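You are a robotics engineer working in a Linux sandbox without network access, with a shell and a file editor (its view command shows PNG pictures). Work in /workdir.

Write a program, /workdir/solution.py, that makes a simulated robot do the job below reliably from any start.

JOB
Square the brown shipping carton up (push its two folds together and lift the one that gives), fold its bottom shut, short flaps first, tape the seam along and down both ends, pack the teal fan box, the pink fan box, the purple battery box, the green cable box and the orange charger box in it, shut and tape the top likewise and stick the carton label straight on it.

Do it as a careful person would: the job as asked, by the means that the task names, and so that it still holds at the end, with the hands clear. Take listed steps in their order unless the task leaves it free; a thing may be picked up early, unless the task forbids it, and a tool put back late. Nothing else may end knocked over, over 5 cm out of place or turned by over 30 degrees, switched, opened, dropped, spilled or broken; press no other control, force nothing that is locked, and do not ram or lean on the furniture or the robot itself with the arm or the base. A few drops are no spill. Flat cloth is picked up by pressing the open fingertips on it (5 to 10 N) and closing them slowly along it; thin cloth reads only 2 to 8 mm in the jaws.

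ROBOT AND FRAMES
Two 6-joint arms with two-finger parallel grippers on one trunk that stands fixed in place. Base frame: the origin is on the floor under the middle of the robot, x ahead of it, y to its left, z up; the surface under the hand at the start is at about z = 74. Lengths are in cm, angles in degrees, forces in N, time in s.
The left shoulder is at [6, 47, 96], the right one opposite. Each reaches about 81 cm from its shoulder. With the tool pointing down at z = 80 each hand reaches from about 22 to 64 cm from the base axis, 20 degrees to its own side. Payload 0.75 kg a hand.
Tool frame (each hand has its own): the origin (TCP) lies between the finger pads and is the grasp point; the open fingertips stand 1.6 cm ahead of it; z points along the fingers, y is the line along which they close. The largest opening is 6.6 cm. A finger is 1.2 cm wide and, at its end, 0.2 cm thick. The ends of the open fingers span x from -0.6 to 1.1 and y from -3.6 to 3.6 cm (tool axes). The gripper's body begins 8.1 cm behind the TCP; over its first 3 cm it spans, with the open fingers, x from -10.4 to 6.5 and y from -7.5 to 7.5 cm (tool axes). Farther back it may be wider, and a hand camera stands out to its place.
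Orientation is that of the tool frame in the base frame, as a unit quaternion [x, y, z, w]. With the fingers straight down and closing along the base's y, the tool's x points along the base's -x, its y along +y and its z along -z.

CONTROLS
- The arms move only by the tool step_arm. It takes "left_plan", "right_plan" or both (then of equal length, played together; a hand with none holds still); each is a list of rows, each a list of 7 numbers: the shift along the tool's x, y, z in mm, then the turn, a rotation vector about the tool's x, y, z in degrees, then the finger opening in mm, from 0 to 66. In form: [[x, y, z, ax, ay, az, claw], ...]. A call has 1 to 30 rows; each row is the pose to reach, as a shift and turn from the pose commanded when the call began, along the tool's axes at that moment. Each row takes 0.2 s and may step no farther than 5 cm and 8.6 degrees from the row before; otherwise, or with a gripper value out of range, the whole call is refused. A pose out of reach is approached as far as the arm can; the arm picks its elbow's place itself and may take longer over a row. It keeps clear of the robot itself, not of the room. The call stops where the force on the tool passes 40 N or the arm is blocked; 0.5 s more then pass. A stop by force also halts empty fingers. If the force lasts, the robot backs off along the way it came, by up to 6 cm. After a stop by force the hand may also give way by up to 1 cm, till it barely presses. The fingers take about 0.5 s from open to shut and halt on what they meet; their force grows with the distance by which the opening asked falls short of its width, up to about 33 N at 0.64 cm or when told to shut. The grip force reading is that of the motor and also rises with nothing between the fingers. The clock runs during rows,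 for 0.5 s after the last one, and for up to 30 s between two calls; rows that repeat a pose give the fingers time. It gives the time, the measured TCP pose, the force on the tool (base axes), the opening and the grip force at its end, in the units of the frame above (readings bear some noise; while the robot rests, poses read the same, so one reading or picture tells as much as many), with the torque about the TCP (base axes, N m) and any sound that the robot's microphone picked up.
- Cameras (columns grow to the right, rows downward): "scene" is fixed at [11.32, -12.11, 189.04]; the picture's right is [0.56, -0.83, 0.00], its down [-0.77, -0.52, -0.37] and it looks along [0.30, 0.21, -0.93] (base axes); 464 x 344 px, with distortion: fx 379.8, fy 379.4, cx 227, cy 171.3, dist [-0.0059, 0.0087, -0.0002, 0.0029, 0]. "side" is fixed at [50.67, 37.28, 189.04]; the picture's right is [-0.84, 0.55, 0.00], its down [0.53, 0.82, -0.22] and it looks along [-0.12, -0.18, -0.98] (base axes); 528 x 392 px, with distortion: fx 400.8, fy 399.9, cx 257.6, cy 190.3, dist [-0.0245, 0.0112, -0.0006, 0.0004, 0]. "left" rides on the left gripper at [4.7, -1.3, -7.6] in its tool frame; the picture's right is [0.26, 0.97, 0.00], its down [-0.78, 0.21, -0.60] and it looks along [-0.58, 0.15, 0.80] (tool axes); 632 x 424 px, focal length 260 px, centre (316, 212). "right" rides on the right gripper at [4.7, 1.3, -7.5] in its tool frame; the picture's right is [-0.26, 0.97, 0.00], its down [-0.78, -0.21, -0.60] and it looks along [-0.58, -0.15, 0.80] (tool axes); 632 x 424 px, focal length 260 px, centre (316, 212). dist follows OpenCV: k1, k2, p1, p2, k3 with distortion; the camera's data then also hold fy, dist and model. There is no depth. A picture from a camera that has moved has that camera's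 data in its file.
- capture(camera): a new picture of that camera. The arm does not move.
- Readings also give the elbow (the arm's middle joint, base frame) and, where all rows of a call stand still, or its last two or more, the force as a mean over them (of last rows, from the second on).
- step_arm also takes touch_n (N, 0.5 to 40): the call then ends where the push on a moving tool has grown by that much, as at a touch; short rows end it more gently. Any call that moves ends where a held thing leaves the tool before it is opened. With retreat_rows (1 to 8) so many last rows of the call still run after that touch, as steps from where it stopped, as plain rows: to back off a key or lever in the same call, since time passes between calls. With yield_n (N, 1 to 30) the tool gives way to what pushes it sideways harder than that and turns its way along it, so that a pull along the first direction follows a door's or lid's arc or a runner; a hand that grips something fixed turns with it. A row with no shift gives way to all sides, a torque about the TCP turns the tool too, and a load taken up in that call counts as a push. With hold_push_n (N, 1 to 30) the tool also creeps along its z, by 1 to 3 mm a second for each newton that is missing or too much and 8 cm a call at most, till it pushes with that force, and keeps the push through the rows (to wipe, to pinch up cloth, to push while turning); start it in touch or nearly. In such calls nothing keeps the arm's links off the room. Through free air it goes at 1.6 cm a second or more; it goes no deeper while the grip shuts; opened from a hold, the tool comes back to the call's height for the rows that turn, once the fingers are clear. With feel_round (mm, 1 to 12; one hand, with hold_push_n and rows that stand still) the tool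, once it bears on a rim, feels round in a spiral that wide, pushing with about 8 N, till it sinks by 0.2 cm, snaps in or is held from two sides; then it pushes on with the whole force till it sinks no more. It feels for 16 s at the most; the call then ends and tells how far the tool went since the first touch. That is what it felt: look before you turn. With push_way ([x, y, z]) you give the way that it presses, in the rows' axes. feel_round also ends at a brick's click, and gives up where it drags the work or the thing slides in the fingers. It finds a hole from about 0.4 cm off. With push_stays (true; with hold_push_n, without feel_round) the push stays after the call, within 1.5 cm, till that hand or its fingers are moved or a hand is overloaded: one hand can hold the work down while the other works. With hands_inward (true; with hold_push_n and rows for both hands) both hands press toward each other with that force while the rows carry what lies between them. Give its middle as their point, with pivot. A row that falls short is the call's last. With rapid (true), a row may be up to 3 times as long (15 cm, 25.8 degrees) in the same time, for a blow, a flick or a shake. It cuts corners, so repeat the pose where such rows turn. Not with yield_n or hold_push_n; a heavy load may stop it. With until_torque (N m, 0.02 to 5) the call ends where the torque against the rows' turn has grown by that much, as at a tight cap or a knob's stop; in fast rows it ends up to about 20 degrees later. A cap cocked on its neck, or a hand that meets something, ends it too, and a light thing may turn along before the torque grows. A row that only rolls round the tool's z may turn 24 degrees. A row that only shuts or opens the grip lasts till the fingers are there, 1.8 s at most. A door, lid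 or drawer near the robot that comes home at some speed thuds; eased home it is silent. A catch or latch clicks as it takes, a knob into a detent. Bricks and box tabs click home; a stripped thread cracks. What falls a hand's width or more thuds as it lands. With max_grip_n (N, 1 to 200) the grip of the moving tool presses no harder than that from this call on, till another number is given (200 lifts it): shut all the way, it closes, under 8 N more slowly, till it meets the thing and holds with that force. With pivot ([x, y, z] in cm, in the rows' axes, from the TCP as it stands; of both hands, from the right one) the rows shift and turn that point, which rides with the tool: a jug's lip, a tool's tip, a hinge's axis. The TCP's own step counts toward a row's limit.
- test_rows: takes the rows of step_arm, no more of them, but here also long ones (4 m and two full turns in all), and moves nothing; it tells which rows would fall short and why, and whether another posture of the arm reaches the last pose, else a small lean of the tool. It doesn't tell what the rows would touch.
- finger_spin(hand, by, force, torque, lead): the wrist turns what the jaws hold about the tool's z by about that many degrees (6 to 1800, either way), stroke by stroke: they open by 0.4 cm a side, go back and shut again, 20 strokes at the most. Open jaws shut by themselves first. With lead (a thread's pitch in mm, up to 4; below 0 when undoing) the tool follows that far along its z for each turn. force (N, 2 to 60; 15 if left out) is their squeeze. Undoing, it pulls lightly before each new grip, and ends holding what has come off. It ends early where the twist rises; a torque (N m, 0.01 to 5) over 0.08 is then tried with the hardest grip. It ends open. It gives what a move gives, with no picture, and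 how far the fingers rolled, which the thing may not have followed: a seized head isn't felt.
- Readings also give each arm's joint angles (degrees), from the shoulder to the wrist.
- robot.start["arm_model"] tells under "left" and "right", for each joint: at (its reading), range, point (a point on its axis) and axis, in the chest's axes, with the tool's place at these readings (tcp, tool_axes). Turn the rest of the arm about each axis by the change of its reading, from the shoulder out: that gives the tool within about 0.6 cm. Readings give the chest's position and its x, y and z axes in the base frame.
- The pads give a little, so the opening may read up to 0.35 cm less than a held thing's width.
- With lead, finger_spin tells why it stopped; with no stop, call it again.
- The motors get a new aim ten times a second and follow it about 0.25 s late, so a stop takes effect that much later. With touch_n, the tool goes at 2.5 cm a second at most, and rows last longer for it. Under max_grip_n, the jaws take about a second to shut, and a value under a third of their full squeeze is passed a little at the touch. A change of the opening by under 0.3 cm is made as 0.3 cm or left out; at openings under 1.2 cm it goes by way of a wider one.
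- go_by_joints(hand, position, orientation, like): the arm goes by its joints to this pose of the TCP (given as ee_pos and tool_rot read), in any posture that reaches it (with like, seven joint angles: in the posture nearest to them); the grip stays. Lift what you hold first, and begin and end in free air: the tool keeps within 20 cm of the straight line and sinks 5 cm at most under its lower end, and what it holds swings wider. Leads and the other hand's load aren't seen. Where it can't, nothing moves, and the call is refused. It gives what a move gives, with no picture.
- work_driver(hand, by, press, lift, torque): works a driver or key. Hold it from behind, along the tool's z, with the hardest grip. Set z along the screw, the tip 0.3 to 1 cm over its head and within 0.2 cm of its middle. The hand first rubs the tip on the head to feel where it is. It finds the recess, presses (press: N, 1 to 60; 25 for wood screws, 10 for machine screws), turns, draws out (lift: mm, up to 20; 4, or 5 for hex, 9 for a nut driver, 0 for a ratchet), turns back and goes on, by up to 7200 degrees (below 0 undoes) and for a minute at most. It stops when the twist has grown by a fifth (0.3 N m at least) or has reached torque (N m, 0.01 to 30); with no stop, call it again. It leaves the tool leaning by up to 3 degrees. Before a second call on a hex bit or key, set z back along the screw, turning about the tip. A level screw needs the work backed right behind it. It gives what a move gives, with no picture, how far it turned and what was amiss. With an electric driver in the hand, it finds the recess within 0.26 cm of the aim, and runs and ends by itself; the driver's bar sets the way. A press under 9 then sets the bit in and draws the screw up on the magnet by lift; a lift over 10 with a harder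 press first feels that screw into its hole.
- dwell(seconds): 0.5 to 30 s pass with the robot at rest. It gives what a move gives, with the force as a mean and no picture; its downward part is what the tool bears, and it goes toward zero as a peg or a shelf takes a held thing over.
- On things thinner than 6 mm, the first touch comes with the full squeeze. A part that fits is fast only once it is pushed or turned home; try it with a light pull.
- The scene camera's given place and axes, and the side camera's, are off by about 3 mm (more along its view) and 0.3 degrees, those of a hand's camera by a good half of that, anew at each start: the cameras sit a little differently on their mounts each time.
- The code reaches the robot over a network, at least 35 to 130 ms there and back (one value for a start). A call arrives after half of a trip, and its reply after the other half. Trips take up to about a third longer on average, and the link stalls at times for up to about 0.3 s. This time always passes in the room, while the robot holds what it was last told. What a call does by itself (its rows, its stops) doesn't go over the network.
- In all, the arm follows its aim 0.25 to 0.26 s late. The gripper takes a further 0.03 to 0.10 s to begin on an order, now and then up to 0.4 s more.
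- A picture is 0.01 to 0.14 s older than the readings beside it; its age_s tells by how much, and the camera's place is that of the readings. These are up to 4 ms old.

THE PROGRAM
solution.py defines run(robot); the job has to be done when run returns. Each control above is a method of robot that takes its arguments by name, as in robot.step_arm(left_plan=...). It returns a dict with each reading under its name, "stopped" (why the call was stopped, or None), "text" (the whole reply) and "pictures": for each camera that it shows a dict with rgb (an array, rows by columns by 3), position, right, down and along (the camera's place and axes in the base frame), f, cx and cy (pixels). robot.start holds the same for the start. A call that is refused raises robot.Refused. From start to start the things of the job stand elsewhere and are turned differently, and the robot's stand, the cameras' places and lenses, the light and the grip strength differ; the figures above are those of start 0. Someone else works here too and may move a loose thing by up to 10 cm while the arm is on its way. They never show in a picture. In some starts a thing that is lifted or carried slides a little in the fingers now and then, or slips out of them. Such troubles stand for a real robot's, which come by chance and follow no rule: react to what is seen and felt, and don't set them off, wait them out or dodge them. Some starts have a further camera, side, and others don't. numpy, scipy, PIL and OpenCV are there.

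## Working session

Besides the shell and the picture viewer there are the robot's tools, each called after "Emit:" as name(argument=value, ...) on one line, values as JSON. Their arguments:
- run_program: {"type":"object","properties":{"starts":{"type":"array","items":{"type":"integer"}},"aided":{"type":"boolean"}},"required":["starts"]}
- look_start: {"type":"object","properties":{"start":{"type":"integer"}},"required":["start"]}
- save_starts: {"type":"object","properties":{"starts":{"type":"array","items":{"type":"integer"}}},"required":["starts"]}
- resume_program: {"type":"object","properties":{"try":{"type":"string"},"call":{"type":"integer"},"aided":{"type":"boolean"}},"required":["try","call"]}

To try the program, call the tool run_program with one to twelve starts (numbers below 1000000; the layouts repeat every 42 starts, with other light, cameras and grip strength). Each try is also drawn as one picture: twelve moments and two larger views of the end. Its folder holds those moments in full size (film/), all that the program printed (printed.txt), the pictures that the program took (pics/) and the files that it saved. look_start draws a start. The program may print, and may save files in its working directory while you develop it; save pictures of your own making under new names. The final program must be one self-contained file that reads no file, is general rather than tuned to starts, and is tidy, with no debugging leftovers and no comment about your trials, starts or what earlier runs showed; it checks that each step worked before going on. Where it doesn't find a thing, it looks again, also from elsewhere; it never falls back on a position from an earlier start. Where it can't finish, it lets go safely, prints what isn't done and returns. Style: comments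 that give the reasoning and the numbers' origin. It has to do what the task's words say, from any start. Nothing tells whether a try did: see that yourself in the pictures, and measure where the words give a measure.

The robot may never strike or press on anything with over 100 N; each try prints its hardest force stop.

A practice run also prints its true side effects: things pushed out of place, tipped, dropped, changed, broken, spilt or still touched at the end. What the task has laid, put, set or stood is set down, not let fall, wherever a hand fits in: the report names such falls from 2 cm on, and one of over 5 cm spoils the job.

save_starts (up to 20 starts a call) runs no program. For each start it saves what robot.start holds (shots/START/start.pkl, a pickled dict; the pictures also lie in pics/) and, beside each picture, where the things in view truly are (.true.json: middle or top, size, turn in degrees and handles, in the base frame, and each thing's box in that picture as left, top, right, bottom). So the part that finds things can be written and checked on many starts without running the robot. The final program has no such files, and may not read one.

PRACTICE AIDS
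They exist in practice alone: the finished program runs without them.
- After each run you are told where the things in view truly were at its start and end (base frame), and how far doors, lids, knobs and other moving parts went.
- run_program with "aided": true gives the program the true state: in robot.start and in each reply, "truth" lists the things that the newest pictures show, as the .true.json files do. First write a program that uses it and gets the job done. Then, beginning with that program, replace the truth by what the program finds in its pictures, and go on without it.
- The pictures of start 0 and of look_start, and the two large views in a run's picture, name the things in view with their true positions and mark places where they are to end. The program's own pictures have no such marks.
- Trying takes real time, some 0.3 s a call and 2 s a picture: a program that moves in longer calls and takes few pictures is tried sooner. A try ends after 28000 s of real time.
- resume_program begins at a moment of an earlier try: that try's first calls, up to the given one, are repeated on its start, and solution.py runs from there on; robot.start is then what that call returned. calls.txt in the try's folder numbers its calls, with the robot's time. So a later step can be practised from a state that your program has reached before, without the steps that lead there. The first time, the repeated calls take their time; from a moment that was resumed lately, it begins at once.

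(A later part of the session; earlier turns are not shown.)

```bash
cd /workdir; ls; ls src tmp runs | head -150; cat build.sh; wc -l src/*.py lib.py exp.py dry.py
```

```text
__pycache__
build.sh
crop.sh
dry.py
exp.py
hand.py
job.py
last.sh
lib.py
lib0.py
pics
runs
shots
solution.py
src
start0
tmp
runs:
004_start0
006_start0
007_start0
008_start0
009_start0
010_start0
011_start0
012_start14
013_start13
014_start13
015_start13
016_start13
017_start13
018_start13
019_start13
020_start13
021_start13
022_start13
023_start13
024_start13
025_start13
026_start13
027_start13
028_start13
029_start13
030_start13
031_start13
032_start13
033_start13
034_start13
035_start13
036_start13
037_start13
038_start13
039_start13
040_start13
041_start13
042_start13
043_start13
044_start13
045_start13
046_start13
047_start13
048_start13
049_start13
050_start13
051_start13
052_start13
053_start13
054_start13
055_start13
056_start13
057_start13
058_start13
059_start13
060_start13
061_start0
061_start13
061_start5
062_start0
062_start13

src:
1_arms.py
2_eyes.py

tmp:
ba.py
ba2.py
calA.pkl
cal_prog.py
calfit.py
cls.py
colours.py
db.py
design.py
design2.py
dry
fl.py
lay.py
m1.png
m2.png
mont.py
plate.py
rg.py
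rp.py
scene.png
side.png
stiff.py
stiff2.py
summ.py
t1.py
tr0.pkl
tr13.pkl
tr5.pkl
#!/bin/bash
cd /workdir; cat src/[0-9]_*.py > job.py; python3 -c "import job"
  334 src/1_arms.py
  257 src/2_eyes.py
  233 lib.py
  310 exp.py
   47 dry.py
 1181 total
```

```bash
cd /workdir; cat src/1_arms.py
```

```text
"""Squares, tapes, packs, shuts and labels the shipping carton.

Lengths are in cm, angles in degrees, forces in N, all in the base frame unless said otherwise.
"""
import itertools
from dataclasses import dataclass, field, replace

import cv2
import numpy as np
from scipy.optimize import minimize
from scipy.spatial.transform import Rotation


class Trouble(Exception):
    """A step that cannot be finished."""


# ---------------------------------------------------------------------------------------------
# Geometry
# ---------------------------------------------------------------------------------------------

X, Y, Z = np.eye(3)
TABLE = 74.0


def vec(*values):
    return np.array(values, float)


def unit(v):
    return v / np.linalg.norm(v)


def turned(rotvec):
    """The rotation matrix of a rotation vector in degrees."""
    return cv2.Rodrigues(np.radians(np.asarray(rotvec, float)))[0]


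def rot(axis, degrees):
    return turned(axis * degrees)


def rotvec(matrix):
    return Rotation.from_matrix(matrix).as_rotvec(degrees=True)


def sin(degrees):
    return np.sin(np.radians(degrees))


def cos(degrees):
    return np.cos(np.radians(degrees))


def wrap(degrees, period=360):
    return (degrees + period / 2) % period - period / 2


def heading(v):
    return np.degrees(np.arctan2(v[1], v[0]))


@dataclass(frozen=True)
class Place:
    """A level frame on the table. Called with (x, y, height) it gives that point in the base frame."""
    x: float
    y: float
    yaw: float = 0.0

    @property
    def axes(self):
        return rot(Z, self.yaw)

    def __call__(self, x=0.0, y=0.0, z=0.0):
        return vec(self.x, self.y, TABLE) + self.axes @ vec(x, y, z)

    def local(self, points):
        return (points - self()) @ self.axes

    def moved(self, x=0.0, y=0.0, yaw=0.0):
        return Place(*self(x, y)[:2], self.yaw + yaw)

    def toward(self, other, share):
        return Place(*(a + (b - a) * share for a, b in zip(vars(self).values(), vars(other).values())))

    def distance(self, other):
        return np.hypot(self.x - other.x, self.y - other.y)


# ---------------------------------------------------------------------------------------------
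# The arms
# ---------------------------------------------------------------------------------------------

# Links and joint ranges as robot.start["arm_model"] gives them. Its third joint never moves.
UPPER_ARM, UPPER_ARM_LEAN, FOREARM, HAND = 30.594, 11.31, 30.0, 20.0
JOINT_RANGE = np.array([[-175, 175], [-104, 70], [2, 178], [-175, 175], [-105, 126], [-175, 175]])
LEVEL = np.column_stack([-Z, Y, X])  # the tool pointing ahead, its small camera underneath

# The joints are springs with friction: N m per radian, from how far they give under a known push,
# and the degrees by which each stays behind its aim.
STIFFNESS = vec(77, 265, 260, 44, 96, 10)
FRICTION_LAG = vec(0.17, 0.55, 0.27, 0.12, 0.2, 0.22)

TCP = vec(0, 0, 0)
TIP = vec(0, 0, 1.7)  # the fingertips, in the tool's axes
OPEN = 6.6


def pointing(azimuth, dip, roll=0):
    """Tool axes: pointing to that azimuth and so far below level. At roll 0 the fingers close level."""
    return rot(Z, azimuth) @ rot(Y, dip) @ LEVEL @ rot(Z, roll)


DOWN = pointing(0, 90)


@dataclass(frozen=True)
class Way:
    """A station on a hand's path: the point `at` of the tool stands at `point` and pushes with `push`."""
    point: np.ndarray
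    axes: np.ndarray
    claw: float = None
    push: np.ndarray = field(default_factory=lambda: np.zeros(3))
    at: np.ndarray = field(default_factory=TIP.copy)

    @property
    def tcp(self):
        return self.point - self.axes @ self.at

    def shifted(self, by, **changes):
        return replace(self, point=self.point + by, **changes)

    def backed(self, by, **changes):
        return self.shifted(-by * self.axes[:, 2], **changes)

    def toward(self, other, share):
        """On the straight way to the other station, turning about that one's tool point."""
        start = self.tcp + self.axes @ other.at
        return replace(other, point=start + (other.point - start) * share,
                       axes=self.axes @ turned(rotvec(self.axes.T @ other.axes) * share),
                       push=self.push + (other.push - self.push) * share)


class Arm:
    """One arm. Its poses are true ones: the readings with the joints' offsets put right."""

    def __init__(self, name):
        self.name = name
        self.side = 1 if name == "left" else -1  # the sign of y on this arm's side
        self.shoulder = vec(6, 47 * self.side, 96)
        self.offset = np.zeros(6)  # true minus read joint angles
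        self.mount = np.zeros(6)   # shift and turn of the camera on the hand
        self.sag = np.zeros(6)     # where the joints come to rest in free air, less their aim
        self.sense = np.zeros(6)   # the way each joint last turned
        self.load = None           # weight and centre (tool axes) of a heavy thing in the hand

    def read(self, reply):
        self.angles = np.delete(reply[self.name + "_joint angles"], 2)
        self.reading = (vec(*reply[self.name + "_ee_pos"]),
                        Rotation.from_quat(reply[self.name + "_tool_rot"]).as_matrix())
        self.opening = reply[self.name + "_opening"]
        self.force = vec(*reply[self.name + "_ft_force"])

    def restart(self, claw):
        """Goes on from where the arm stands, as the robot does after a stop."""
        self.sent = self.reading
        self.command = self.angles.astype(float)
        self.aim = self.wanted = self.angles + self.offset
        self.sense = np.zeros(6)
        self.way = replace(self.here(), claw=claw)

    def here(self, at=TIP):
        tcp, axes = self.forward(self.angles + self.offset)
        return Way(tcp + axes @ at, axes, at=at)

    def chain(self, q):
        """Each joint's axis and a point on it, and the tool's axes."""
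        m = -self.side
        base = rot(Z, m * q[0])
        elbow = self.shoulder + base @ rot(Y, q[1] + UPPER_ARM_LEAN) @ Z * UPPER_ARM
        fore = base @ rot(Y, q[1] + q[2] - 90)
        wrist = elbow + fore @ X * FOREARM
        rolled = fore @ rot(X, m * q[3])
        tool = rolled @ rot(Y, q[4]) @ rot(X, m * q[5]) @ LEVEL
        axes = np.array([m * Z, base @ Y, base @ Y, m * fore @ X, rolled @ Y, m * tool @ Z])
        return axes, np.array([self.shoulder, self.shoulder, elbow, wrist, wrist, wrist]), tool

    def forward(self, q):
        _, points, tool = self.chain(q)
        return points[-1] + tool @ Z * HAND, tool

    def solve(self, way, spare=1.0):
        """Joint angles with the wrist bent downward, as it starts; None if under `spare` is left."""
        m = -self.side
        wrist = way.tcp - way.axes @ Z * HAND - self.shoulder
        out, span = np.hypot(*wrist[:2]), np.linalg.norm(wrist)
        if not 8 < span < UPPER_ARM + FOREARM - 0.2 * spare:
            return None
        rise = np.degrees(np.arctan2(wrist[2], out)
                          + np.arccos((UPPER_ARM ** 2 + span ** 2 - FOREARM ** 2) / (2 * UPPER_ARM * span)))
        slope = np.degrees(np.arctan2(wrist[2] - UPPER_ARM * sin(rise), out - UPPER_ARM * cos(rise)))
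        w = (rot(Z, heading(wrist)) @ rot(Y, -slope)).T @ way.axes @ LEVEL.T
        shoulder = 90 - rise - UPPER_ARM_LEAN
        q = vec(m * heading(wrist), shoulder, 90 - shoulder - slope, m * heading((-w[2, 0], w[1, 0])),
                np.degrees(np.arccos(np.clip(w[0, 0], -1, 1))), m * heading((w[0, 2], w[0, 1])))
        inside = (q > JOINT_RANGE[:, 0] + 4 * spare) & (q < JOINT_RANGE[:, 1] - 4 * spare)
        return q if inside.all() else None

    def joints(self, way):
        q = self.solve(way)
        if q is None:
            raise Trouble(f"the {self.name} hand does not reach {np.round(way.point)}")
        return q

    def give(self, q, way):
        """The degrees by which the joints must be aimed beyond q for the push and the load."""
        axes, points, tool = self.chain(q)
        tcp = points[-1] + tool @ Z * HAND
        forces = [(way.push, way.at)] + ([(self.load[0] * Z, self.load[1])] if self.load else [])
        torque = sum((np.cross(tcp + tool @ at - points, f) * axes).sum(1) / 100 for f, at in forces)
        return np.degrees(torque / STIFFNESS)

    def command_for(self, q, way):
        """The joint angles to ask for, so that the joints truly get to q."""
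        wanted = q + self.give(q, way) - self.sag
        change = wanted - self.wanted
        self.sense = np.where(np.abs(change) > 0.02, np.sign(change), self.sense)
        self.aim, self.way, self.wanted = q, way, wanted
        return wanted + FRICTION_LAG * self.sense - self.offset


class Arms:
    """Moves both arms along stations, in rows that step_arm takes."""

    ROW_SHIFT, ROW_TURN, ROWS = 4.8, 8.3, 30  # a little under the limits of step_arm

    def __init__(self, robot):
        self.robot = robot
        self.left, self.right = self.both = Arm("left"), Arm("right")
        self.heard = []
        self.take(robot.start)
        for arm in self.both:
            arm.restart(min(arm.opening, OPEN))

    def take(self, reply):
        self.stopped = reply["stopped"]
        self.heard += [str(value) for key, value in reply.items() if "heard" in key]
        for arm in self.both:
            arm.read(reply)

    def zero(self):
        """Rows count from a commanded pose that no reading shows; go_by_joints sets it outright."""
        for arm in self.both:
            position, axes = arm.reading
            self.take(self.robot.go_by_joints(
                hand=arm.name, position=position.tolist(),
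                orientation=Rotation.from_matrix(axes).as_quat().tolist()))
            arm.restart(arm.way.claw)
            arm.sent = position, axes

    def move(self, paths, step=3.0, turn=7.0, hold=0, swing=False, touching=False, **options):
        """Takes each arm of `paths` through its stations, at `step` cm and `turn` degrees a row.

        With `swing` the joints turn evenly instead of the tool going straight. Unless a hand pushes
        or is `touching`, what it falls short at the end is made good in the moves that follow.
        """
        paths = {arm: path if isinstance(path, list) else [path] for arm, path in paths.items()}
        commands = {arm: [] for arm in paths}
        for leg in range(max(map(len, paths.values()))):
            ends, count = {}, 1
            for arm, path in paths.items():
                end = path[min(leg, len(path) - 1)]
                end = replace(end, claw=arm.way.claw) if end.claw is None else end
                ends[arm] = arm.way, arm.aim, end, arm.joints(end)
                count = max(count, np.linalg.norm(end.point - arm.way.toward(end, 0).point) / step,
                            np.linalg.norm(rotvec(arm.way.axes.T @ end.axes)) / turn,
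                            np.linalg.norm(end.push - arm.way.push) / 4,
                            np.abs(ends[arm][3] - arm.aim).max() / 14)
            count = int(np.ceil(count - 1e-6))
            for arm, (start, q_start, end, q_end) in ends.items():
                for share in np.arange(1, count + 1) / count:
                    way = start.toward(end, share)
                    q = q_start + (q_end - q_start) * share if swing else arm.joints(way)
                    commands[arm].append((arm.command_for(q, way), way.claw))
        self.play({arm: rows + rows[-1:] * hold for arm, rows in commands.items()}, **options)
        for arm in paths:
            if not (self.stopped or touching or arm.way.push.any()):
                arm.sag += 0.8 * np.clip(arm.angles + arm.offset - arm.aim, -1.5, 1.5)
        if self.stopped and "touch_n" not in options:
            raise Trouble(f"the arm was stopped: {self.stopped}")

    def play(self, commands, **options):
        """Sends rows of joint angles and openings, split where a row would be too long."""
        rows = {arm: [] for arm in commands}
        for row in zip(*commands.values()):
            for count in itertools.count(1):
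                parts = {arm: [arm.forward(arm.command + (q - arm.command) * k / count)
                               for k in range(1, count + 1)] for arm, (q, _) in zip(commands, row)}
                if count > 30 or all(self.short([(rows[arm] or [arm.sent])[-1]] + poses)
                                     for arm, poses in parts.items()):
                    break
            for arm, (q, claw) in zip(commands, row):
                rows[arm] += [(*pose, claw) for pose in parts[arm]]
                arm.command = q
        for first in range(0, len(rows[arm]), self.ROWS):
            plans = {}
            for arm in commands:
                origin, axes = arm.sent
                chunk = rows[arm][first:first + self.ROWS]
                plans[arm.name + "_plan"] = [
                    np.r_[(p - origin) @ axes * 10, rotvec(axes.T @ r), claw * 10].tolist() for p, r, claw in chunk]
                arm.sent = chunk[-1][:2]
            self.take(self.robot.step_arm(**plans, **options))
            if self.stopped:
                for arm in commands:
                    arm.restart(arm.way.claw)
                return

    def short(self, poses):
        return all(np.linalg.norm(b[0] - a[0]) < self.ROW_SHIFT
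                   and np.linalg.norm(rotvec(a[1].T @ b[1])) < self.ROW_TURN for a, b in zip(poses, poses[1:]))

    def settle(self, *arms, within=0.25):
        """Repeats the last station until the hands truly stand there."""
        for _ in range(3):
            if all(np.linalg.norm(arm.here(arm.way.at).point - arm.way.point) < within for arm in arms):
                return
            self.move({arm: arm.way for arm in arms})

    def grip(self, claw, *arms, **options):
        """Opens or shuts the fingers; such a row lasts until they are there."""
        for arm in arms:
            arm.way = replace(arm.way, claw=claw)
        self.take(self.robot.step_arm(**{arm.name + "_plan": [[0] * 6 + [claw * 10]] for arm in arms}, **options))
```

```bash
cd /workdir; cat src/2_eyes.py; cat solution.py
```

```text
# ---------------------------------------------------------------------------------------------
# Seeing
# ---------------------------------------------------------------------------------------------

def block(size, centre=(0, 0, 0)):
    """Points along the edges of a box."""
    grid = np.array(list(itertools.product((-1, -0.5, 0, 0.5, 1), repeat=3)))
    return grid[(np.abs(grid) == 1).sum(1) >= 2] * size / 2 + centre


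def disc(radius, centre):
    return np.array([vec(cos(a), sin(a), 0) * radius + centre for a in range(0, 360, 20)])


def placed(place, *parts):
    return [place() + part @ place.axes.T for part in parts]


class View:
    """A picture with its camera's pose, and its pixels sorted by colour."""

    def __init__(self, picture, white):
        self.rgb = picture["rgb"]
        self.position = vec(*picture["position"])
        self.axes = np.column_stack([picture["right"], picture["down"], picture["along"]])
        self.focal = vec(picture["f"], picture.get("fy", picture["f"]))
        self.centre = vec(picture["cx"], picture["cy"])
        self.lens = picture.get("dist", np.zeros(5))
        self.white = white
        self.masks, self.sums = {}, {}

    def project(self, points):
        """Pixel coordinates (a pixel's middle is at .5) and depth."""
        local = (points - self.position) @ self.axes
        x, y = (local[:, :2] / np.maximum(local[:, 2:], 0.1)).T
        k1, k2, p1, p2, k3 = self.lens
        r = np.minimum(x * x + y * y, 1.5)
        scale = 1 + r * (k1 + r * (k2 + r * k3))
        bent = np.column_stack([x * scale + 2 * p1 * x * y + p2 * (r + 2 * x * x),
                                y * scale + p1 * (r + 2 * y * y) + 2 * p2 * x * y])
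        return bent * self.focal + self.centre, local[:, 2]

    def sample(self, image, points):
        """The image's values at these points (rows by columns by 3); 0 where they are out of view."""
        pixels, depth = self.project(points.reshape(-1, 3))
        pixels[depth < 2] = -10
        pixels = (np.clip(pixels, -10, 2000) - 0.5).astype(np.float32).reshape(*points.shape[:2], 2)
        return cv2.remap(image.astype(np.float32), pixels, None, cv2.INTER_LINEAR)

    @property
    def balanced(self):
        return cv2.GaussianBlur((self.rgb / self.white).astype(np.float32), (0, 0), 0.6)

    def mask(self, *colours):
        """Pixels of any of these colours. The hue bands lie midway between the things' own hues."""
        if not self.masks:
            hue, saturation, value = cv2.split(cv2.cvtColor(self.balanced, cv2.COLOR_RGB2HSV))
            coloured = (saturation > 0.24) & (saturation * value > 0.06)
            bands = dict(red=(350, 373), brown=(13, 55), green=(65, 130), table=(130, 168), teal=(168, 205),
                         purple=(245, 300), pink=(300, 350))
            self.masks = {name: coloured & ((hue - a) % 360 < b - a) for name, (a, b) in bands.items()}
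            self.masks["orange"] = self.masks["brown"] & (hue < 30) & (saturation > 0.5)
            self.masks["white"] = ~coloured & (value > 0.62)
            self.masks["dark"] = ~coloured & (value <= 0.62)
            self.masks["none"] = np.zeros_like(coloured)
        return np.any([self.masks[colour] for colour in colours], axis=0)

    def votes(self, paint):
        """+1 on the thing's colours, -1 on those that it cannot have, 0 on what may hide it."""
        return self.mask(*paint[0]).astype(np.float32) - self.mask(*paint[1])

    def covered(self, paint, part):
        """The sum of the votes inside the outline of a convex part, to a fraction of a pixel."""
        if paint not in self.sums:
            self.sums[paint] = np.pad(np.cumsum(self.votes(paint), axis=1), ((0, 0), (1, 1)))
        sums = self.sums[paint]
        pixels, depth = self.project(part)
        if (depth > 2).sum() < 3:
            return 0.0
        a = cv2.convexHull(pixels[depth > 2].astype(np.float32))[:, 0].astype(float)
        b = np.roll(a, 1, axis=0)
        y = np.arange(max(0, np.ceil(a[:, 1].min() * 2 - 0.5)), min(len(sums) * 2, a[:, 1].max() * 2 - 0.5)) / 2 + 0.25
        share = (y[:, None] - a[:, 1]) / (b[:, 1] - a[:, 1] + 1e-9)
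        x, crosses = a[:, 0] + share * (b[:, 0] - a[:, 0]), (share >= 0) & (share <= 1)
        ends = np.clip([np.where(crosses, x, 1e4).min(1), np.where(crosses, x, -1e4).max(1)], 0, sums.shape[1] - 2)
        row, column = y.astype(int), ends.astype(int)
        at_ends = sums[row, column] + (ends - column) * (sums[row, column + 1] - sums[row, column])
        return float((at_ends[1] - at_ends[0]).sum() / 2)


def fit(views, paint, shape, guess, spread):
    """The numbers for which the outline of shape(*numbers) covers the thing's colours best.

    `spread` is how far each number may be from its guess: a coarse scan of that range keeps the
    simplex search that follows off a neighbour's edge.
    """
    guess, spread = vec(*guess), vec(*spread)

    def cost(scaled):
        parts = shape(*(guess + scaled * spread))
        return 1e-3 * scaled @ scaled - sum(view.covered(paint, part) for view in views for part in parts)

    best = np.zeros(len(guess))
    for width in (1.0, 0.4):
        for axis in np.eye(len(guess)):
            best = min((best + axis * k for k in np.linspace(-width, width, 9)), key=cost)
    for size in (0.2, 0.05):
        best = minimize(cost, best, method="Nelder-Mead", options=dict(
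            initial_simplex=np.vstack([best, best + size * np.eye(len(guess))]), xatol=0.004, fatol=1e9)).x
    return guess + best * spread


def evidence(views, paint, parts):
    """The share of the known pixels in the outline that are the thing's, and how many cm2 these are."""
    good = bad = area = 0.0
    for view in views:
        own = sum(view.covered((paint[0], ("none",)), part) for part in parts)
        good, bad = good + own, bad - sum(view.covered((("none",), paint[1]), part) for part in parts)
        area = max(area, own * (np.linalg.norm(parts[0].mean(0) - view.position) / view.focal[0]) ** 2)
    return good / max(good + bad, 1), area


class Eyes:
    """Takes pictures and puts their cameras where they truly are."""

    def __init__(self, robot, arms):
        self.robot, self.arms = robot, arms
        self.white = {name: self.white_of(picture["rgb"]) for name, picture in robot.start["pictures"].items()}
        self.fixed = [name for name in self.white if name not in ("left", "right")]
        self.shift = {name: np.zeros(2) for name in self.fixed}

    @staticmethod
    def white_of(rgb):
        """A camera's white: the brightest of the nearly grey pixels, which are paper or wall."""
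        pixels = rgb.reshape(-1, 3).astype(float)
        grey = pixels[pixels.min(1) > 0.72 * pixels.max(1)]
        low, high = np.percentile(grey.sum(1), [88, 98])
        return grey[(grey.sum(1) >= low) & (grey.sum(1) <= high)].mean(0)

    def picture(self, name):
        return self.robot.capture(camera=name)["pictures"][name]

    def room(self):
        """New views from the fixed cameras."""
        views = [View(self.picture(name), self.white[name]) for name in self.fixed]
        for name, view in zip(self.fixed, views):
            view.centre += self.shift[name]
        return views

    def hand(self, arm):
        view = View(self.picture(arm.name), self.white[arm.name])
        view.position, view.axes = self.true_camera(arm, arm.angles, view, arm.offset, arm.mount)
        return view

    @staticmethod
    def true_camera(arm, angles, view, offset, mount):
        (read, read_axes), (true, true_axes) = arm.forward(angles), arm.forward(angles + offset)
        change = true_axes @ read_axes.T
        return true + change @ (view.position - read) + true_axes @ mount[:3], change @ view.axes @ turned(mount[3:])

    # Postures in which both hand cameras see the leaflet ahead, with the wrists bent so differently
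    # that each joint's offset shows.
    CALIBRATION_POSTURES = np.array([[65, -25, 143, -76, 47, 91], [52, 8, 89, -29, 49, 18], [25, -2, 113, 56, 32, -74],
                                     [70, -29, 143, -90, 34, -83], [82, 1, 122, -72, 73, -43]], float)
    # Expected size of the six offsets and of the camera's shift and turn, from the robot's description.
    CALIBRATION_SPREAD = vec(1.5, 0.4, 0.4, 2.5, 2.5, 2.5, 0.17, 0.17, 0.17, 0.17, 0.17, 0.17)

    def calibrate(self):
        """Finds the joints' offsets as those with which the rays to the same specks meet."""
        shots = []
        for posture in self.CALIBRATION_POSTURES:
            self.arms.move({arm: Way(*arm.forward(posture), OPEN, at=TCP) for arm in self.arms.both},
                           step=4, turn=8, swing=True, hold=1)
            for arm in self.arms.both:
                shots.append((arm, arm.angles, View(self.picture(arm.name), self.white[arm.name])))
        unknowns = self.adjust(shots, *self.match(shots))
        for arm, values in zip(self.arms.both, unknowns.reshape(2, 12)):
            arm.offset, arm.mount = values[:6], values[6:]
            arm.aim, arm.wanted = arm.aim + arm.offset, arm.wanted + arm.offset
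            arm.way = Way(*arm.forward(arm.aim), OPEN, at=TCP)
            self.white[arm.name] = np.median([self.white_of(v.rgb) for a, _, v in shots if a is arm], axis=0)

    @staticmethod
    def match(shots):
        """Specks seen in three or more shots: for each sighting its speck, its shot and its ray's slopes."""
        sift, matcher = cv2.SIFT_create(contrastThreshold=0.02, enable_precise_upscale=True), cv2.BFMatcher()
        slopes, looks = [], []
        for _, _, view in shots:
            points, look = sift.detectAndCompute(cv2.cvtColor(view.rgb, cv2.COLOR_RGB2GRAY), None)
            slopes.append((np.array([p.pt for p in points]) + 0.5 - view.centre) / view.focal)
            looks.append(np.sqrt(look / look.sum(1, keepdims=True)))
        groups = {}
        for i, j in itertools.combinations(range(len(shots)), 2):
            pairs = np.array([(m.queryIdx, m.trainIdx) for m, second in matcher.knnMatch(looks[i], looks[j], k=2)
                              if m.distance < 0.75 * second.distance]).reshape(-1, 2).astype(int)
            # Specks on the fingers stay put in the picture and tell nothing.
            pairs = pairs[np.linalg.norm(slopes[i][pairs[:, 0]] - slopes[j][pairs[:, 1]], axis=1) > 0.01]
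            if len(pairs) < 12:
                continue
            _, agree = cv2.findEssentialMat(slopes[i][pairs[:, 0]], slopes[j][pairs[:, 1]], np.eye(3),
                                            cv2.RANSAC, 0.999, 0.003)
            if agree is not None and agree.sum() >= 12:
                for a, b in pairs[agree.ravel() > 0]:
                    group = groups.get((i, a), frozenset({(i, a)})) | groups.get((j, b), frozenset({(j, b)}))
                    groups.update(dict.fromkeys(group, group))
        tracks = [g for g in set(groups.values()) if 3 <= len(g) == len({shot for shot, _ in g})]
        if len(tracks) < 30:
            raise Trouble("the hand cameras show too little to calibrate the arms by")
        seen = np.array([(k, shot, *slopes[shot][point]) for k, track in enumerate(tracks) for shot, point in track])
        return seen[:, 0].astype(int), seen[:, 1].astype(int), seen[:, 2:]

    def adjust(self, shots, speck, shot, slopes):
        """Bundle adjustment by Gauss-Newton steps; `width` is the miss (a slope) beyond which a sighting fades."""
        spread = np.tile(self.CALIBRATION_SPREAD, 2)
        unknowns = np.zeros(24)

        def cameras(values):
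            own = dict(zip(self.arms.both, values.reshape(2, 12)))
            poses = [self.true_camera(arm, angles, view, own[arm][:6], own[arm][6:]) for arm, angles, view in shots]
            return np.array([p for p, _ in poses])[shot], np.array([a for _, a in poses])[shot]

        def misses(origin, axes, points):
            local = np.einsum("nji,nj->ni", axes, points[speck] - origin)
            depth = np.maximum(local[:, 2:], 3)
            return local[:, :2] / depth - slopes, depth

        def per_speck(values):
            total = np.zeros((speck.max() + 1, *values.shape[1:]))
            np.add.at(total, speck, values)
            return total

        for width in vec(25, 15, 10, 6, 4, 3, 2, 2, 1.5, 1, 1, 1) / 260:
            origin, axes = cameras(unknowns)
            rays = np.einsum("nij,nj->ni", axes, np.c_[slopes, np.ones(len(slopes))])
            across = np.eye(3) - rays[:, :, None] * rays[:, None, :] / (rays ** 2).sum(1)[:, None, None]
            trust = np.ones(len(rays))
            for _ in range(5):
                weighted = across * (trust + 1e-6)[:, None, None]
                points = np.linalg.solve(per_speck(weighted) + 1e-9 * np.eye(3), per_speck(weighted @ origin[..., None]))[..., 0]
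                miss, depth = misses(origin, axes, points)
                trust = (depth[:, 0] > 12) / (1 + (miss ** 2).sum(1) / width ** 2) ** 2
            weight = (np.sqrt(trust * (per_speck(trust)[speck] > 1.5)) / (width / 2))[:, None, None]
            by_point = weight * np.stack([misses(origin, axes, points + 1e-3 * d)[0] - miss for d in np.eye(3)], 2) / 1e-3
            by_unknown = weight * np.stack([misses(*cameras(unknowns + 1e-3 * d), points)[0] - miss
                                            for d in np.eye(24)], 2) / 1e-3
            # The specks' own places are solved for and taken out (Schur complement).
            rest = np.concatenate([by_unknown, weight * miss[..., None]], axis=2)
            transposed = by_point.transpose(0, 2, 1)
            follow = np.linalg.solve(per_speck(transposed @ by_point) + 1e-6 * np.eye(3), per_speck(transposed @ rest))
            rest = (rest - by_point @ follow[speck]).reshape(-1, 25)
            unknowns -= np.linalg.solve(rest[:, :24].T @ rest[:, :24] + np.diag(spread ** -2),
                                        rest[:, :24].T @ rest[:, 24] + unknowns / spread ** 2)
        if (trust > 0.25).mean() < 0.4:
            raise Trouble("the hand cameras' pictures do not agree with one another")
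        return unknowns
import sys
sys.path.insert(0,'/workdir')
from job import *
import pickle,time
np.set_printoptions(precision=2,suppress=True,linewidth=200)
def run(robot):
    arms=Arms(robot); eyes=Eyes(robot,arms)
    arms.zero()
    pics=[]; P=eyes.picture
    def picture(n):
        r=robot.capture(camera=n); pics.append((n,r['pictures'][n],r.get('truth'),{a.name:a.angles for a in arms.both})); return r['pictures'][n]
    eyes.picture=picture
    t=time.process_time()
    eyes.calibrate(); print('cpu',time.process_time()-t)
    for a in arms.both: print(a.offset,a.mount)
    def err(tag):
        print(tag,*[f"{a.here(a.way.at).point-a.way.point} {rotvec(a.here().axes@a.way.axes.T)}" for a in arms.both])
    arms.move({a:Way(vec(30,a.side*45,105),DOWN) for a in arms.both},swing=True); err('park')
    eyes.room(); [eyes.hand(a) for a in arms.both]
    for p in ((38,36,96),(38,25,96),(38,25,90),(38,25.5,90),(38,25.5,86),(38.3,25,86),(38.3,25,83),(45,20,96),(30,15,96),(30,15,88),(30,15,95)):
        arms.move({a:Way(vec(*p)*[1,a.side,1],DOWN) for a in arms.both},step=2); err(p)
        if p[2]==96: [eyes.hand(a) for a in arms.both]
    pickle.dump({'pics':pics,'arms':{a.name:(a.offset,a.mount) for a in arms.both},'white':eyes.white},open('cal.pkl','wb'))
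```

```bash
cd /workdir; cat lib.py
```

```text
import numpy as np, time, json, pickle
from scipy.spatial.transform import Rotation as Rot
from PIL import Image
np.set_printoptions(precision=2,suppress=True,linewidth=200)
X,Y,Z=np.eye(3)
def vec(*a): return np.array(a,float)
def unit(v):
    v=np.array(v,float); return v/np.linalg.norm(v)
def rot(axis,deg): return Rot.from_rotvec(unit(axis)*np.radians(deg)).as_matrix()
def rotvec(R): return np.degrees(Rot.from_matrix(R).as_rotvec())
def frame(z,x=None,y=None):
    z=unit(z)
    if x is not None:
        x=np.array(x,float); x=unit(x-z*(x@z)); y=np.cross(z,x)
    else:
        y=np.array(y,float); y=unit(y-z*(y@z)); x=np.cross(y,z)
    return np.column_stack([x,y,z])
DOWN=frame(-Z,y=Y)
SIDE={'left':-1,'right':1}
LIM=np.array([[-175,175],[-104,70],[2,178],[-175,175],[-105,126],[-175,175]],float)
RC=np.column_stack([-Z,Y,X])
UP,UPOFF,FORE,HAND=30.594,11.31,30.0,20.0
def shoulder(h): return vec(6,-47*SIDE[h],96)
def fk(h,q,all=False):
    s=SIDE[h]
    R=rot(Z,s*q[0]); e=shoulder(h)+R@rot(Y,q[1]+UPOFF)@Z*UP
    R=R@rot(Y,q[1]+q[2]-90); w=e+R@X*FORE
    R=R@rot(X,s*q[3])@rot(Y,q[4])@rot(X,s*q[5])
    if all: return e,w,w+R@X*HAND,R@RC
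    return w+R@X*HAND,R@RC
def ik(h,p,R):
    s=SIDE[h]; w=np.array(p)-R[:,2]*HAND-shoulder(h)
    r=np.hypot(w[0],w[1]); d=np.hypot(r,w[2])
    if d>=UP+FORE or d<5: return []
    psi=np.degrees(np.arctan2(w[1],w[0]))
    up=np.arctan2(w[2],r)+np.arccos((UP**2+d*d-FORE**2)/(2*UP*d))
    q1=90-np.degrees(up)-UPOFF
    fp=np.degrees(np.arctan2(w[2]-UP*np.sin(up),r-UP*np.cos(up)))
    q2=90-q1-fp
    M=(rot(Z,psi)@rot(Y,-fp)).T@R@RC.T
    b=np.degrees(np.arccos(np.clip(M[0,0],-1,1)))
    a=np.degrees(np.arctan2(M[1,0],-M[2,0])); c=np.degrees(np.arctan2(M[0,1],M[0,2]))
    wrap=lambda x:(x+180)%360-180
    return [vec(s*psi,q1,q2,s*a,b,s*c),vec(s*psi,q1,q2,s*wrap(a+180),-b,s*wrap(c+180))]
def margin(q): return float(np.min(np.minimum(q-LIM[:,0],LIM[:,1]-q)))
def cam_axes(h):
    s=SIDE[h]
    C=np.column_stack([[-0.26*s,0.97,0],[-0.78,-0.21*s,-0.6],[-0.58,-0.15*s,0.8]])
    u,_,vt=np.linalg.svd(C); return u@vt, vec(4.7,1.3*s,-7.55)
def look_pose(h,cam,target,down=X,pix=(316,110)):
    C,o=cam_axes(h)
    ray=unit([pix[0]-316,pix[1]-212,260])
    R=frame(np.array(target,float)-cam,y=down)@frame(ray,y=Y).T@C.T
    return np.array(cam,float)-R@o,R
def interp(a,b,t):
    return a[0]+(b[0]-a[0])*t, a[1]@Rot.from_rotvec(Rot.from_matrix(a[1].T@b[1]).as_rotvec()*t).as_matrix()
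def read_log(f):
    L=[]
    with open(f,'rb') as fh:
        try:
            while True: L.append(pickle.load(fh))
        except EOFError: pass
    return L
class Bot:
    def __init__(s,robot):
        s.r=robot; s.last=robot.start; s.cmd={}; s.claw={}; s.n=0; s.truth=robot.start.get('truth',[])
        if 'left_ee_pos' not in s.last: s.last=robot.dwell(seconds=0.5); s.n+=1
        for h in SIDE:
            s.cmd[h]=s.pose(h); s.claw[h]=s.last[h+'_opening']*10
            if s.last[h+'_grasp_force']>5 : s.claw[h]=0
        if s.last['clock']>0.6: s.restore()
    def restore(s):
        import glob
        best=None
        for f in sorted(glob.glob('/workdir/runs/*/log.pkl'))[::-1][:40]:
            for l in read_log(f):
                d=sum(np.abs(np.subtract(l['last'][h+'_ee_pos'],s.last[h+'_ee_pos'])).sum() for h in SIDE)+abs(l['last']['clock']-s.last['clock'])*0.1
                if best is None or d<best[0]: best=(d,l)
            if best and best[0]<0.05: break
        if best and best[0]<0.8:
            l=best[1]; s.claw=dict(l.get('claw',s.claw))
            if not l['last']['stopped']: s.cmd=dict(l['cmd'])
        else: print('NOT RESTORED',best and best[0])
    def pose(s,h):
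        return np.array(s.last[h+'_ee_pos'],float),Rot.from_quat(s.last[h+'_tool_rot']).as_matrix()
    def q(s,h): return np.delete(s.last[h+'_joint angles'],2)
    def force(s,h): return np.array(s.last[h+'_ft_force'])
    quiet=False
    def report(s,hands,tag=''):
        with open('log.pkl','ab') as fh: pickle.dump({'n':s.n,'tag':tag,'hands':list(hands),'cmd':dict(s.cmd),'claw':dict(s.claw),'last':{k:v for k,v in s.last.items() if k not in('pictures','truth','text')}},fh)
        if s.quiet and not s.last['stopped']: return
        f=lambda v,n=1:' '.join(f'{x:.{n}f}' for x in v)
        out=f"#{s.n} {tag}"
        for h in hands:
            q,Q=s.pose(h); p,R=s.cmd[h]
            out+=f" {h[0].upper()} p[{f(q)}] e[{f(q-p)}] r[{f(rotvec(Q@R.T),0)}] F[{f(s.force(h),0)}] op {s.last[h+'_opening']:.1f}/{s.last[h+'_grasp_force']:.0f}"
        print(out+(' STOP' if s.last['stopped'] else ''))
    def play(s,paths,tag='',sync=False,**kw):
        """paths: hand -> list of (p,R,claw), one per row"""
        n=max(len(v) for v in paths.values())
        for k in range(0,n,30):
            plans={};ends={}
            for h,path in paths.items():
                path=(list(path)+[path[-1]]*n)[:n][k:k+30]
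                p0,R0=s.cmd[h]
                plans[h+'_plan']=[[*map(float,R0.T@(p-p0)*10),*map(float,rotvec(R0.T@R)),float(c)] for p,R,c in path]
                ends[h]=path[-1]
            s.last=s.r.step_arm(**plans,**kw); s.n+=1
            s.truth=s.last.get('truth',s.truth)
            for h,(p,R,c) in ends.items(): s.cmd[h]=(np.array(p,float),R); s.claw[h]=c
            s.report(paths,tag)
            extra=[k for k in s.last if k not in KNOWN and k!='stops so far' and not k.endswith("tool's z of")]
            if extra: print('   ',{k:str(s.last[k])[:90] for k in extra})
            for h in SIDE:
                if s.last['stopped'] or (sync and h in paths) or any(k.startswith(h+' hand out of reach') for k in s.last): s.cmd[h]=s.pose(h)
            if s.last['stopped']: break
        return s.last
    def move(s,step=3.0,turn=7.0,hold=0,tag='',left=None,right=None,**kw):
        """left/right: (p,R,claw) or a list of them (equal lengths), straight lines between"""
        goals={h:(g if isinstance(g,list) else [g]) for h,g in (('left',left),('right',right)) if g is not None}
        paths={h:[] for h in goals}; cur={h:(*s.cmd[h],s.claw[h]) for h in goals}
        for i in range(max(len(g) for g in goals.values())):
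            nxt={}
            n=1
            for h,g in goals.items():
                w=g[min(i,len(g)-1)]; w=tuple(w)+(None,)*(3-len(w))
                nxt[h]=tuple(cur[h][j] if w[j] is None else (np.array(w[j],float) if j<2 else w[j]) for j in range(3))
                n=max(n,int(np.ceil(np.linalg.norm(nxt[h][0]-cur[h][0])/step-1e-6)),int(np.ceil(np.linalg.norm(rotvec(cur[h][1].T@nxt[h][1]))/turn-1e-6)))
            for h in goals:
                paths[h]+=[(*interp(cur[h],nxt[h],k/n),nxt[h][2]) for k in range(1,n+1)]
            cur=nxt
        for h in paths: paths[h]+=[paths[h][-1]]*hold
        return s.play(paths,tag,**kw)
    def grip(s,h,c,**kw):
        return s.play({h:[(*s.cmd[h],c)]},'grip',**kw)
    def joints(s,h,p,R,like=None):
        kw={} if like is None else {'like':[float(v) for v in np.insert(like,2,0)]}
        s.last=s.r.go_by_joints(hand=h,position=[float(v) for v in p],orientation=[float(v) for v in Rot.from_matrix(R).as_quat()],**kw); s.n+=1
        s.cmd[h]=(np.array(p,float),R); s.report([h],'joints')
    def dwell(s,t):
        s.last=s.r.dwell(seconds=t); s.n+=1; s.truth=s.last.get('truth',s.truth); s.report(SIDE,'dwell')
    def shot(s,*cams,name=None):
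        out={}
        for c in cams:
            r=s.r.capture(camera=c); s.n+=1; s.truth=r.get('truth',s.truth); out[c]=r['pictures'][c]
            if name:
                Image.fromarray(out[c]['rgb']).save(f'{name}_{c}.png')
                pickle.dump({'pic':out[c],'truth':s.truth,'last':{k:v for k,v in s.last.items() if k not in('pictures','truth')}},open(f'{name}_{c}.pkl','wb'))
        return out
    def thing(s,name):
        for t in s.truth:
            if t['name'].endswith(name): return t
    def show(s,*names):
        for t in s.truth:
            if any(n in t['name'] for n in names):
                print('    T',t['name'].replace('brown shipping ',''),{k:v for k,v in t.items() if k not in('name','moves','shut_open','box','size')})
    def flaps(s):
        out=[]
        for t in s.truth:
            if 'now' in t:
                k=''.join(w[0] for w in t['name'].replace('brown shipping carton ','').split())
                if abs(t['now'])>0.05: out.append(k+f" {t['now']:.1f}")
            elif t['name']=='brown shipping carton': out.append(f"C {t['centre']} {t['yaw']:.0f}/{t['tilt']}")
        print('    T',' '.join(sorted(out)))
    def angle(s):
        for n in ('left wall','right wall','back wall'):
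            w=s.thing(n)
            if w: return 180-w['now'] if n[0]=='b' else w['now']
KNOWN={'stopped','text','clock','chest position','chest axes','truth','pictures'}|{h+'_'+k for h in SIDE for k in('ee_pos','tool_rot','ft_force','moment','opening','grasp_force','joint angles','elbow','mean force')}
def project(pic,P):
    d=np.atleast_2d(P)-pic['position']
    z=d@pic['along']; x=d@pic['right']/z; y=d@pic['down']/z
    if 'dist' in pic:
        k1,k2,p1,p2,k3=pic['dist']; r=x*x+y*y; g=1+r*(k1+r*(k2+r*k3))
        x,y=x*g+2*p1*x*y+p2*(r+2*x*x),y*g+p1*(r+2*y*y)+2*p2*x*y
    return np.column_stack([pic['f']*x+pic['cx'],pic.get('fy',pic['f'])*y+pic['cy']])
def ray(pic,u,v):
    x=(u-pic['cx'])/pic['f']; y=(v-pic['cy'])/pic.get('fy',pic['f'])
    return unit(x*np.array(pic['right'])+y*np.array(pic['down'])+np.array(pic['along']))
def on_plane(pic,u,v,z):
    d=ray(pic,u,v); return pic['position']+d*(z-pic['position'][2])/d[2]
def rectify(pic,o,a,b,na,nb,res):
    import cv2
    i,j=np.meshgrid(np.arange(na),np.arange(nb))
    P=o+i.reshape(-1,1)*res*a+j.reshape(-1,1)*res*b
    uv=project(pic,P).astype(np.float32).reshape(nb,na,2)
    return cv2.remap(pic['rgb'],uv[...,0],uv[...,1],cv2.INTER_CUBIC)
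def jac(h,q):
    s=SIDE[h]; e,w,p,Rt=fk(h,q,True)
    R=rot(Z,s*q[0]); side=R@Y; Rf=R@rot(Y,q[1]+q[2]-90); Rw=Rf@rot(X,s*q[3])
    ax=[s*Z,side,side,s*(Rf@X),Rw@Y,s*Rt[:,2]]; pt=[shoulder(h),shoulder(h),e,w,w,w]
    return np.array([np.r_[np.cross(a,(p-o)/100),a] for a,o in zip(ax,pt)]).T
def servo(b,want,free=None,n=3,gain=0.9,push=None,**kw):
    """bring the measured pose to want (hand -> (p,R,claw)); free: hand -> axis left alone"""
    for k in range(n):
        g={}
        for h in want:
            p,R=b.pose(h); pc,Rc=b.cmd[h]
            e=want[h][0]-p
            if free and h in free:
                for a in np.atleast_2d(free[h]): e=e-a*(e@a)
            if push and h in push: e=e+push[h]/gain
            g[h]=(pc+gain*e,Rot.from_rotvec(np.radians(gain*rotvec(want[h][1]@R.T))).as_matrix()@Rc,want[h][2] if len(want[h])>2 else None)
        b.move(**g,step=kw.pop('step',0.6) if 0 else kw.get('step',0.6),**{k:v for k,v in kw.items() if k!='step'})
        if b.last['stopped']: break

KP=vec(77,265,260,44,96,10)
def nearest_ik(h,p,R,like):
    c=ik(h,p,R)
    return min(c,key=lambda q:np.abs(q-like).sum()) if c else None
def loaded(h,p,R,F,like,at=None):
    """command that makes the tool stand at p,R while it pushes with F (base axes) at the point at"""
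    q=nearest_ik(h,p,R,like)
    M=np.zeros(3) if at is None else np.cross((at-p)/100,F)
    return fk(h,q+np.degrees(jac(h,q).T@np.r_[F,M]/KP))
def rows_ok(a,b,step,turn):
    return np.linalg.norm(a[0]-b[0])<=step and np.linalg.norm(rotvec(a[1].T@b[1]))<=turn
def swing(b,step=4.0,turn=8.0,tag='swing',hold=0,**goals):
    """joint-space move; goals: hand -> (q,claw) or list of them"""
    goals={h:(g if isinstance(g,list) else [g]) for h,g in goals.items()}
    cur={h:nearest_ik(h,*b.cmd[h],b.q(h)) for h in goals}
    cur={h:(b.q(h) if q is None else q) for h,q in cur.items()}
    paths={h:[] for h in goals}
    for i in range(max(map(len,goals.values()))):
        nxt={h:g[min(i,len(g)-1)] for h,g in goals.items()}
        n=1
        while True:
            seg={h:[fk(h,cur[h]+(nxt[h][0]-cur[h])*k/n) for k in range(n+1)] for h in goals}
            if all(rows_ok(s[k],s[k+1],step,turn) for s in seg.values() for k in range(n)) and all(np.abs(nxt[h][0]-cur[h]).max()/n<=14 for h in goals): break
            n+=1
        for h in goals: paths[h]+=[(*w,nxt[h][1]) for w in seg[h][1:]]; cur[h]=nxt[h][0]
    for h in paths: paths[h]+=[paths[h][-1]]*hold
    return b.play(paths,tag)
```

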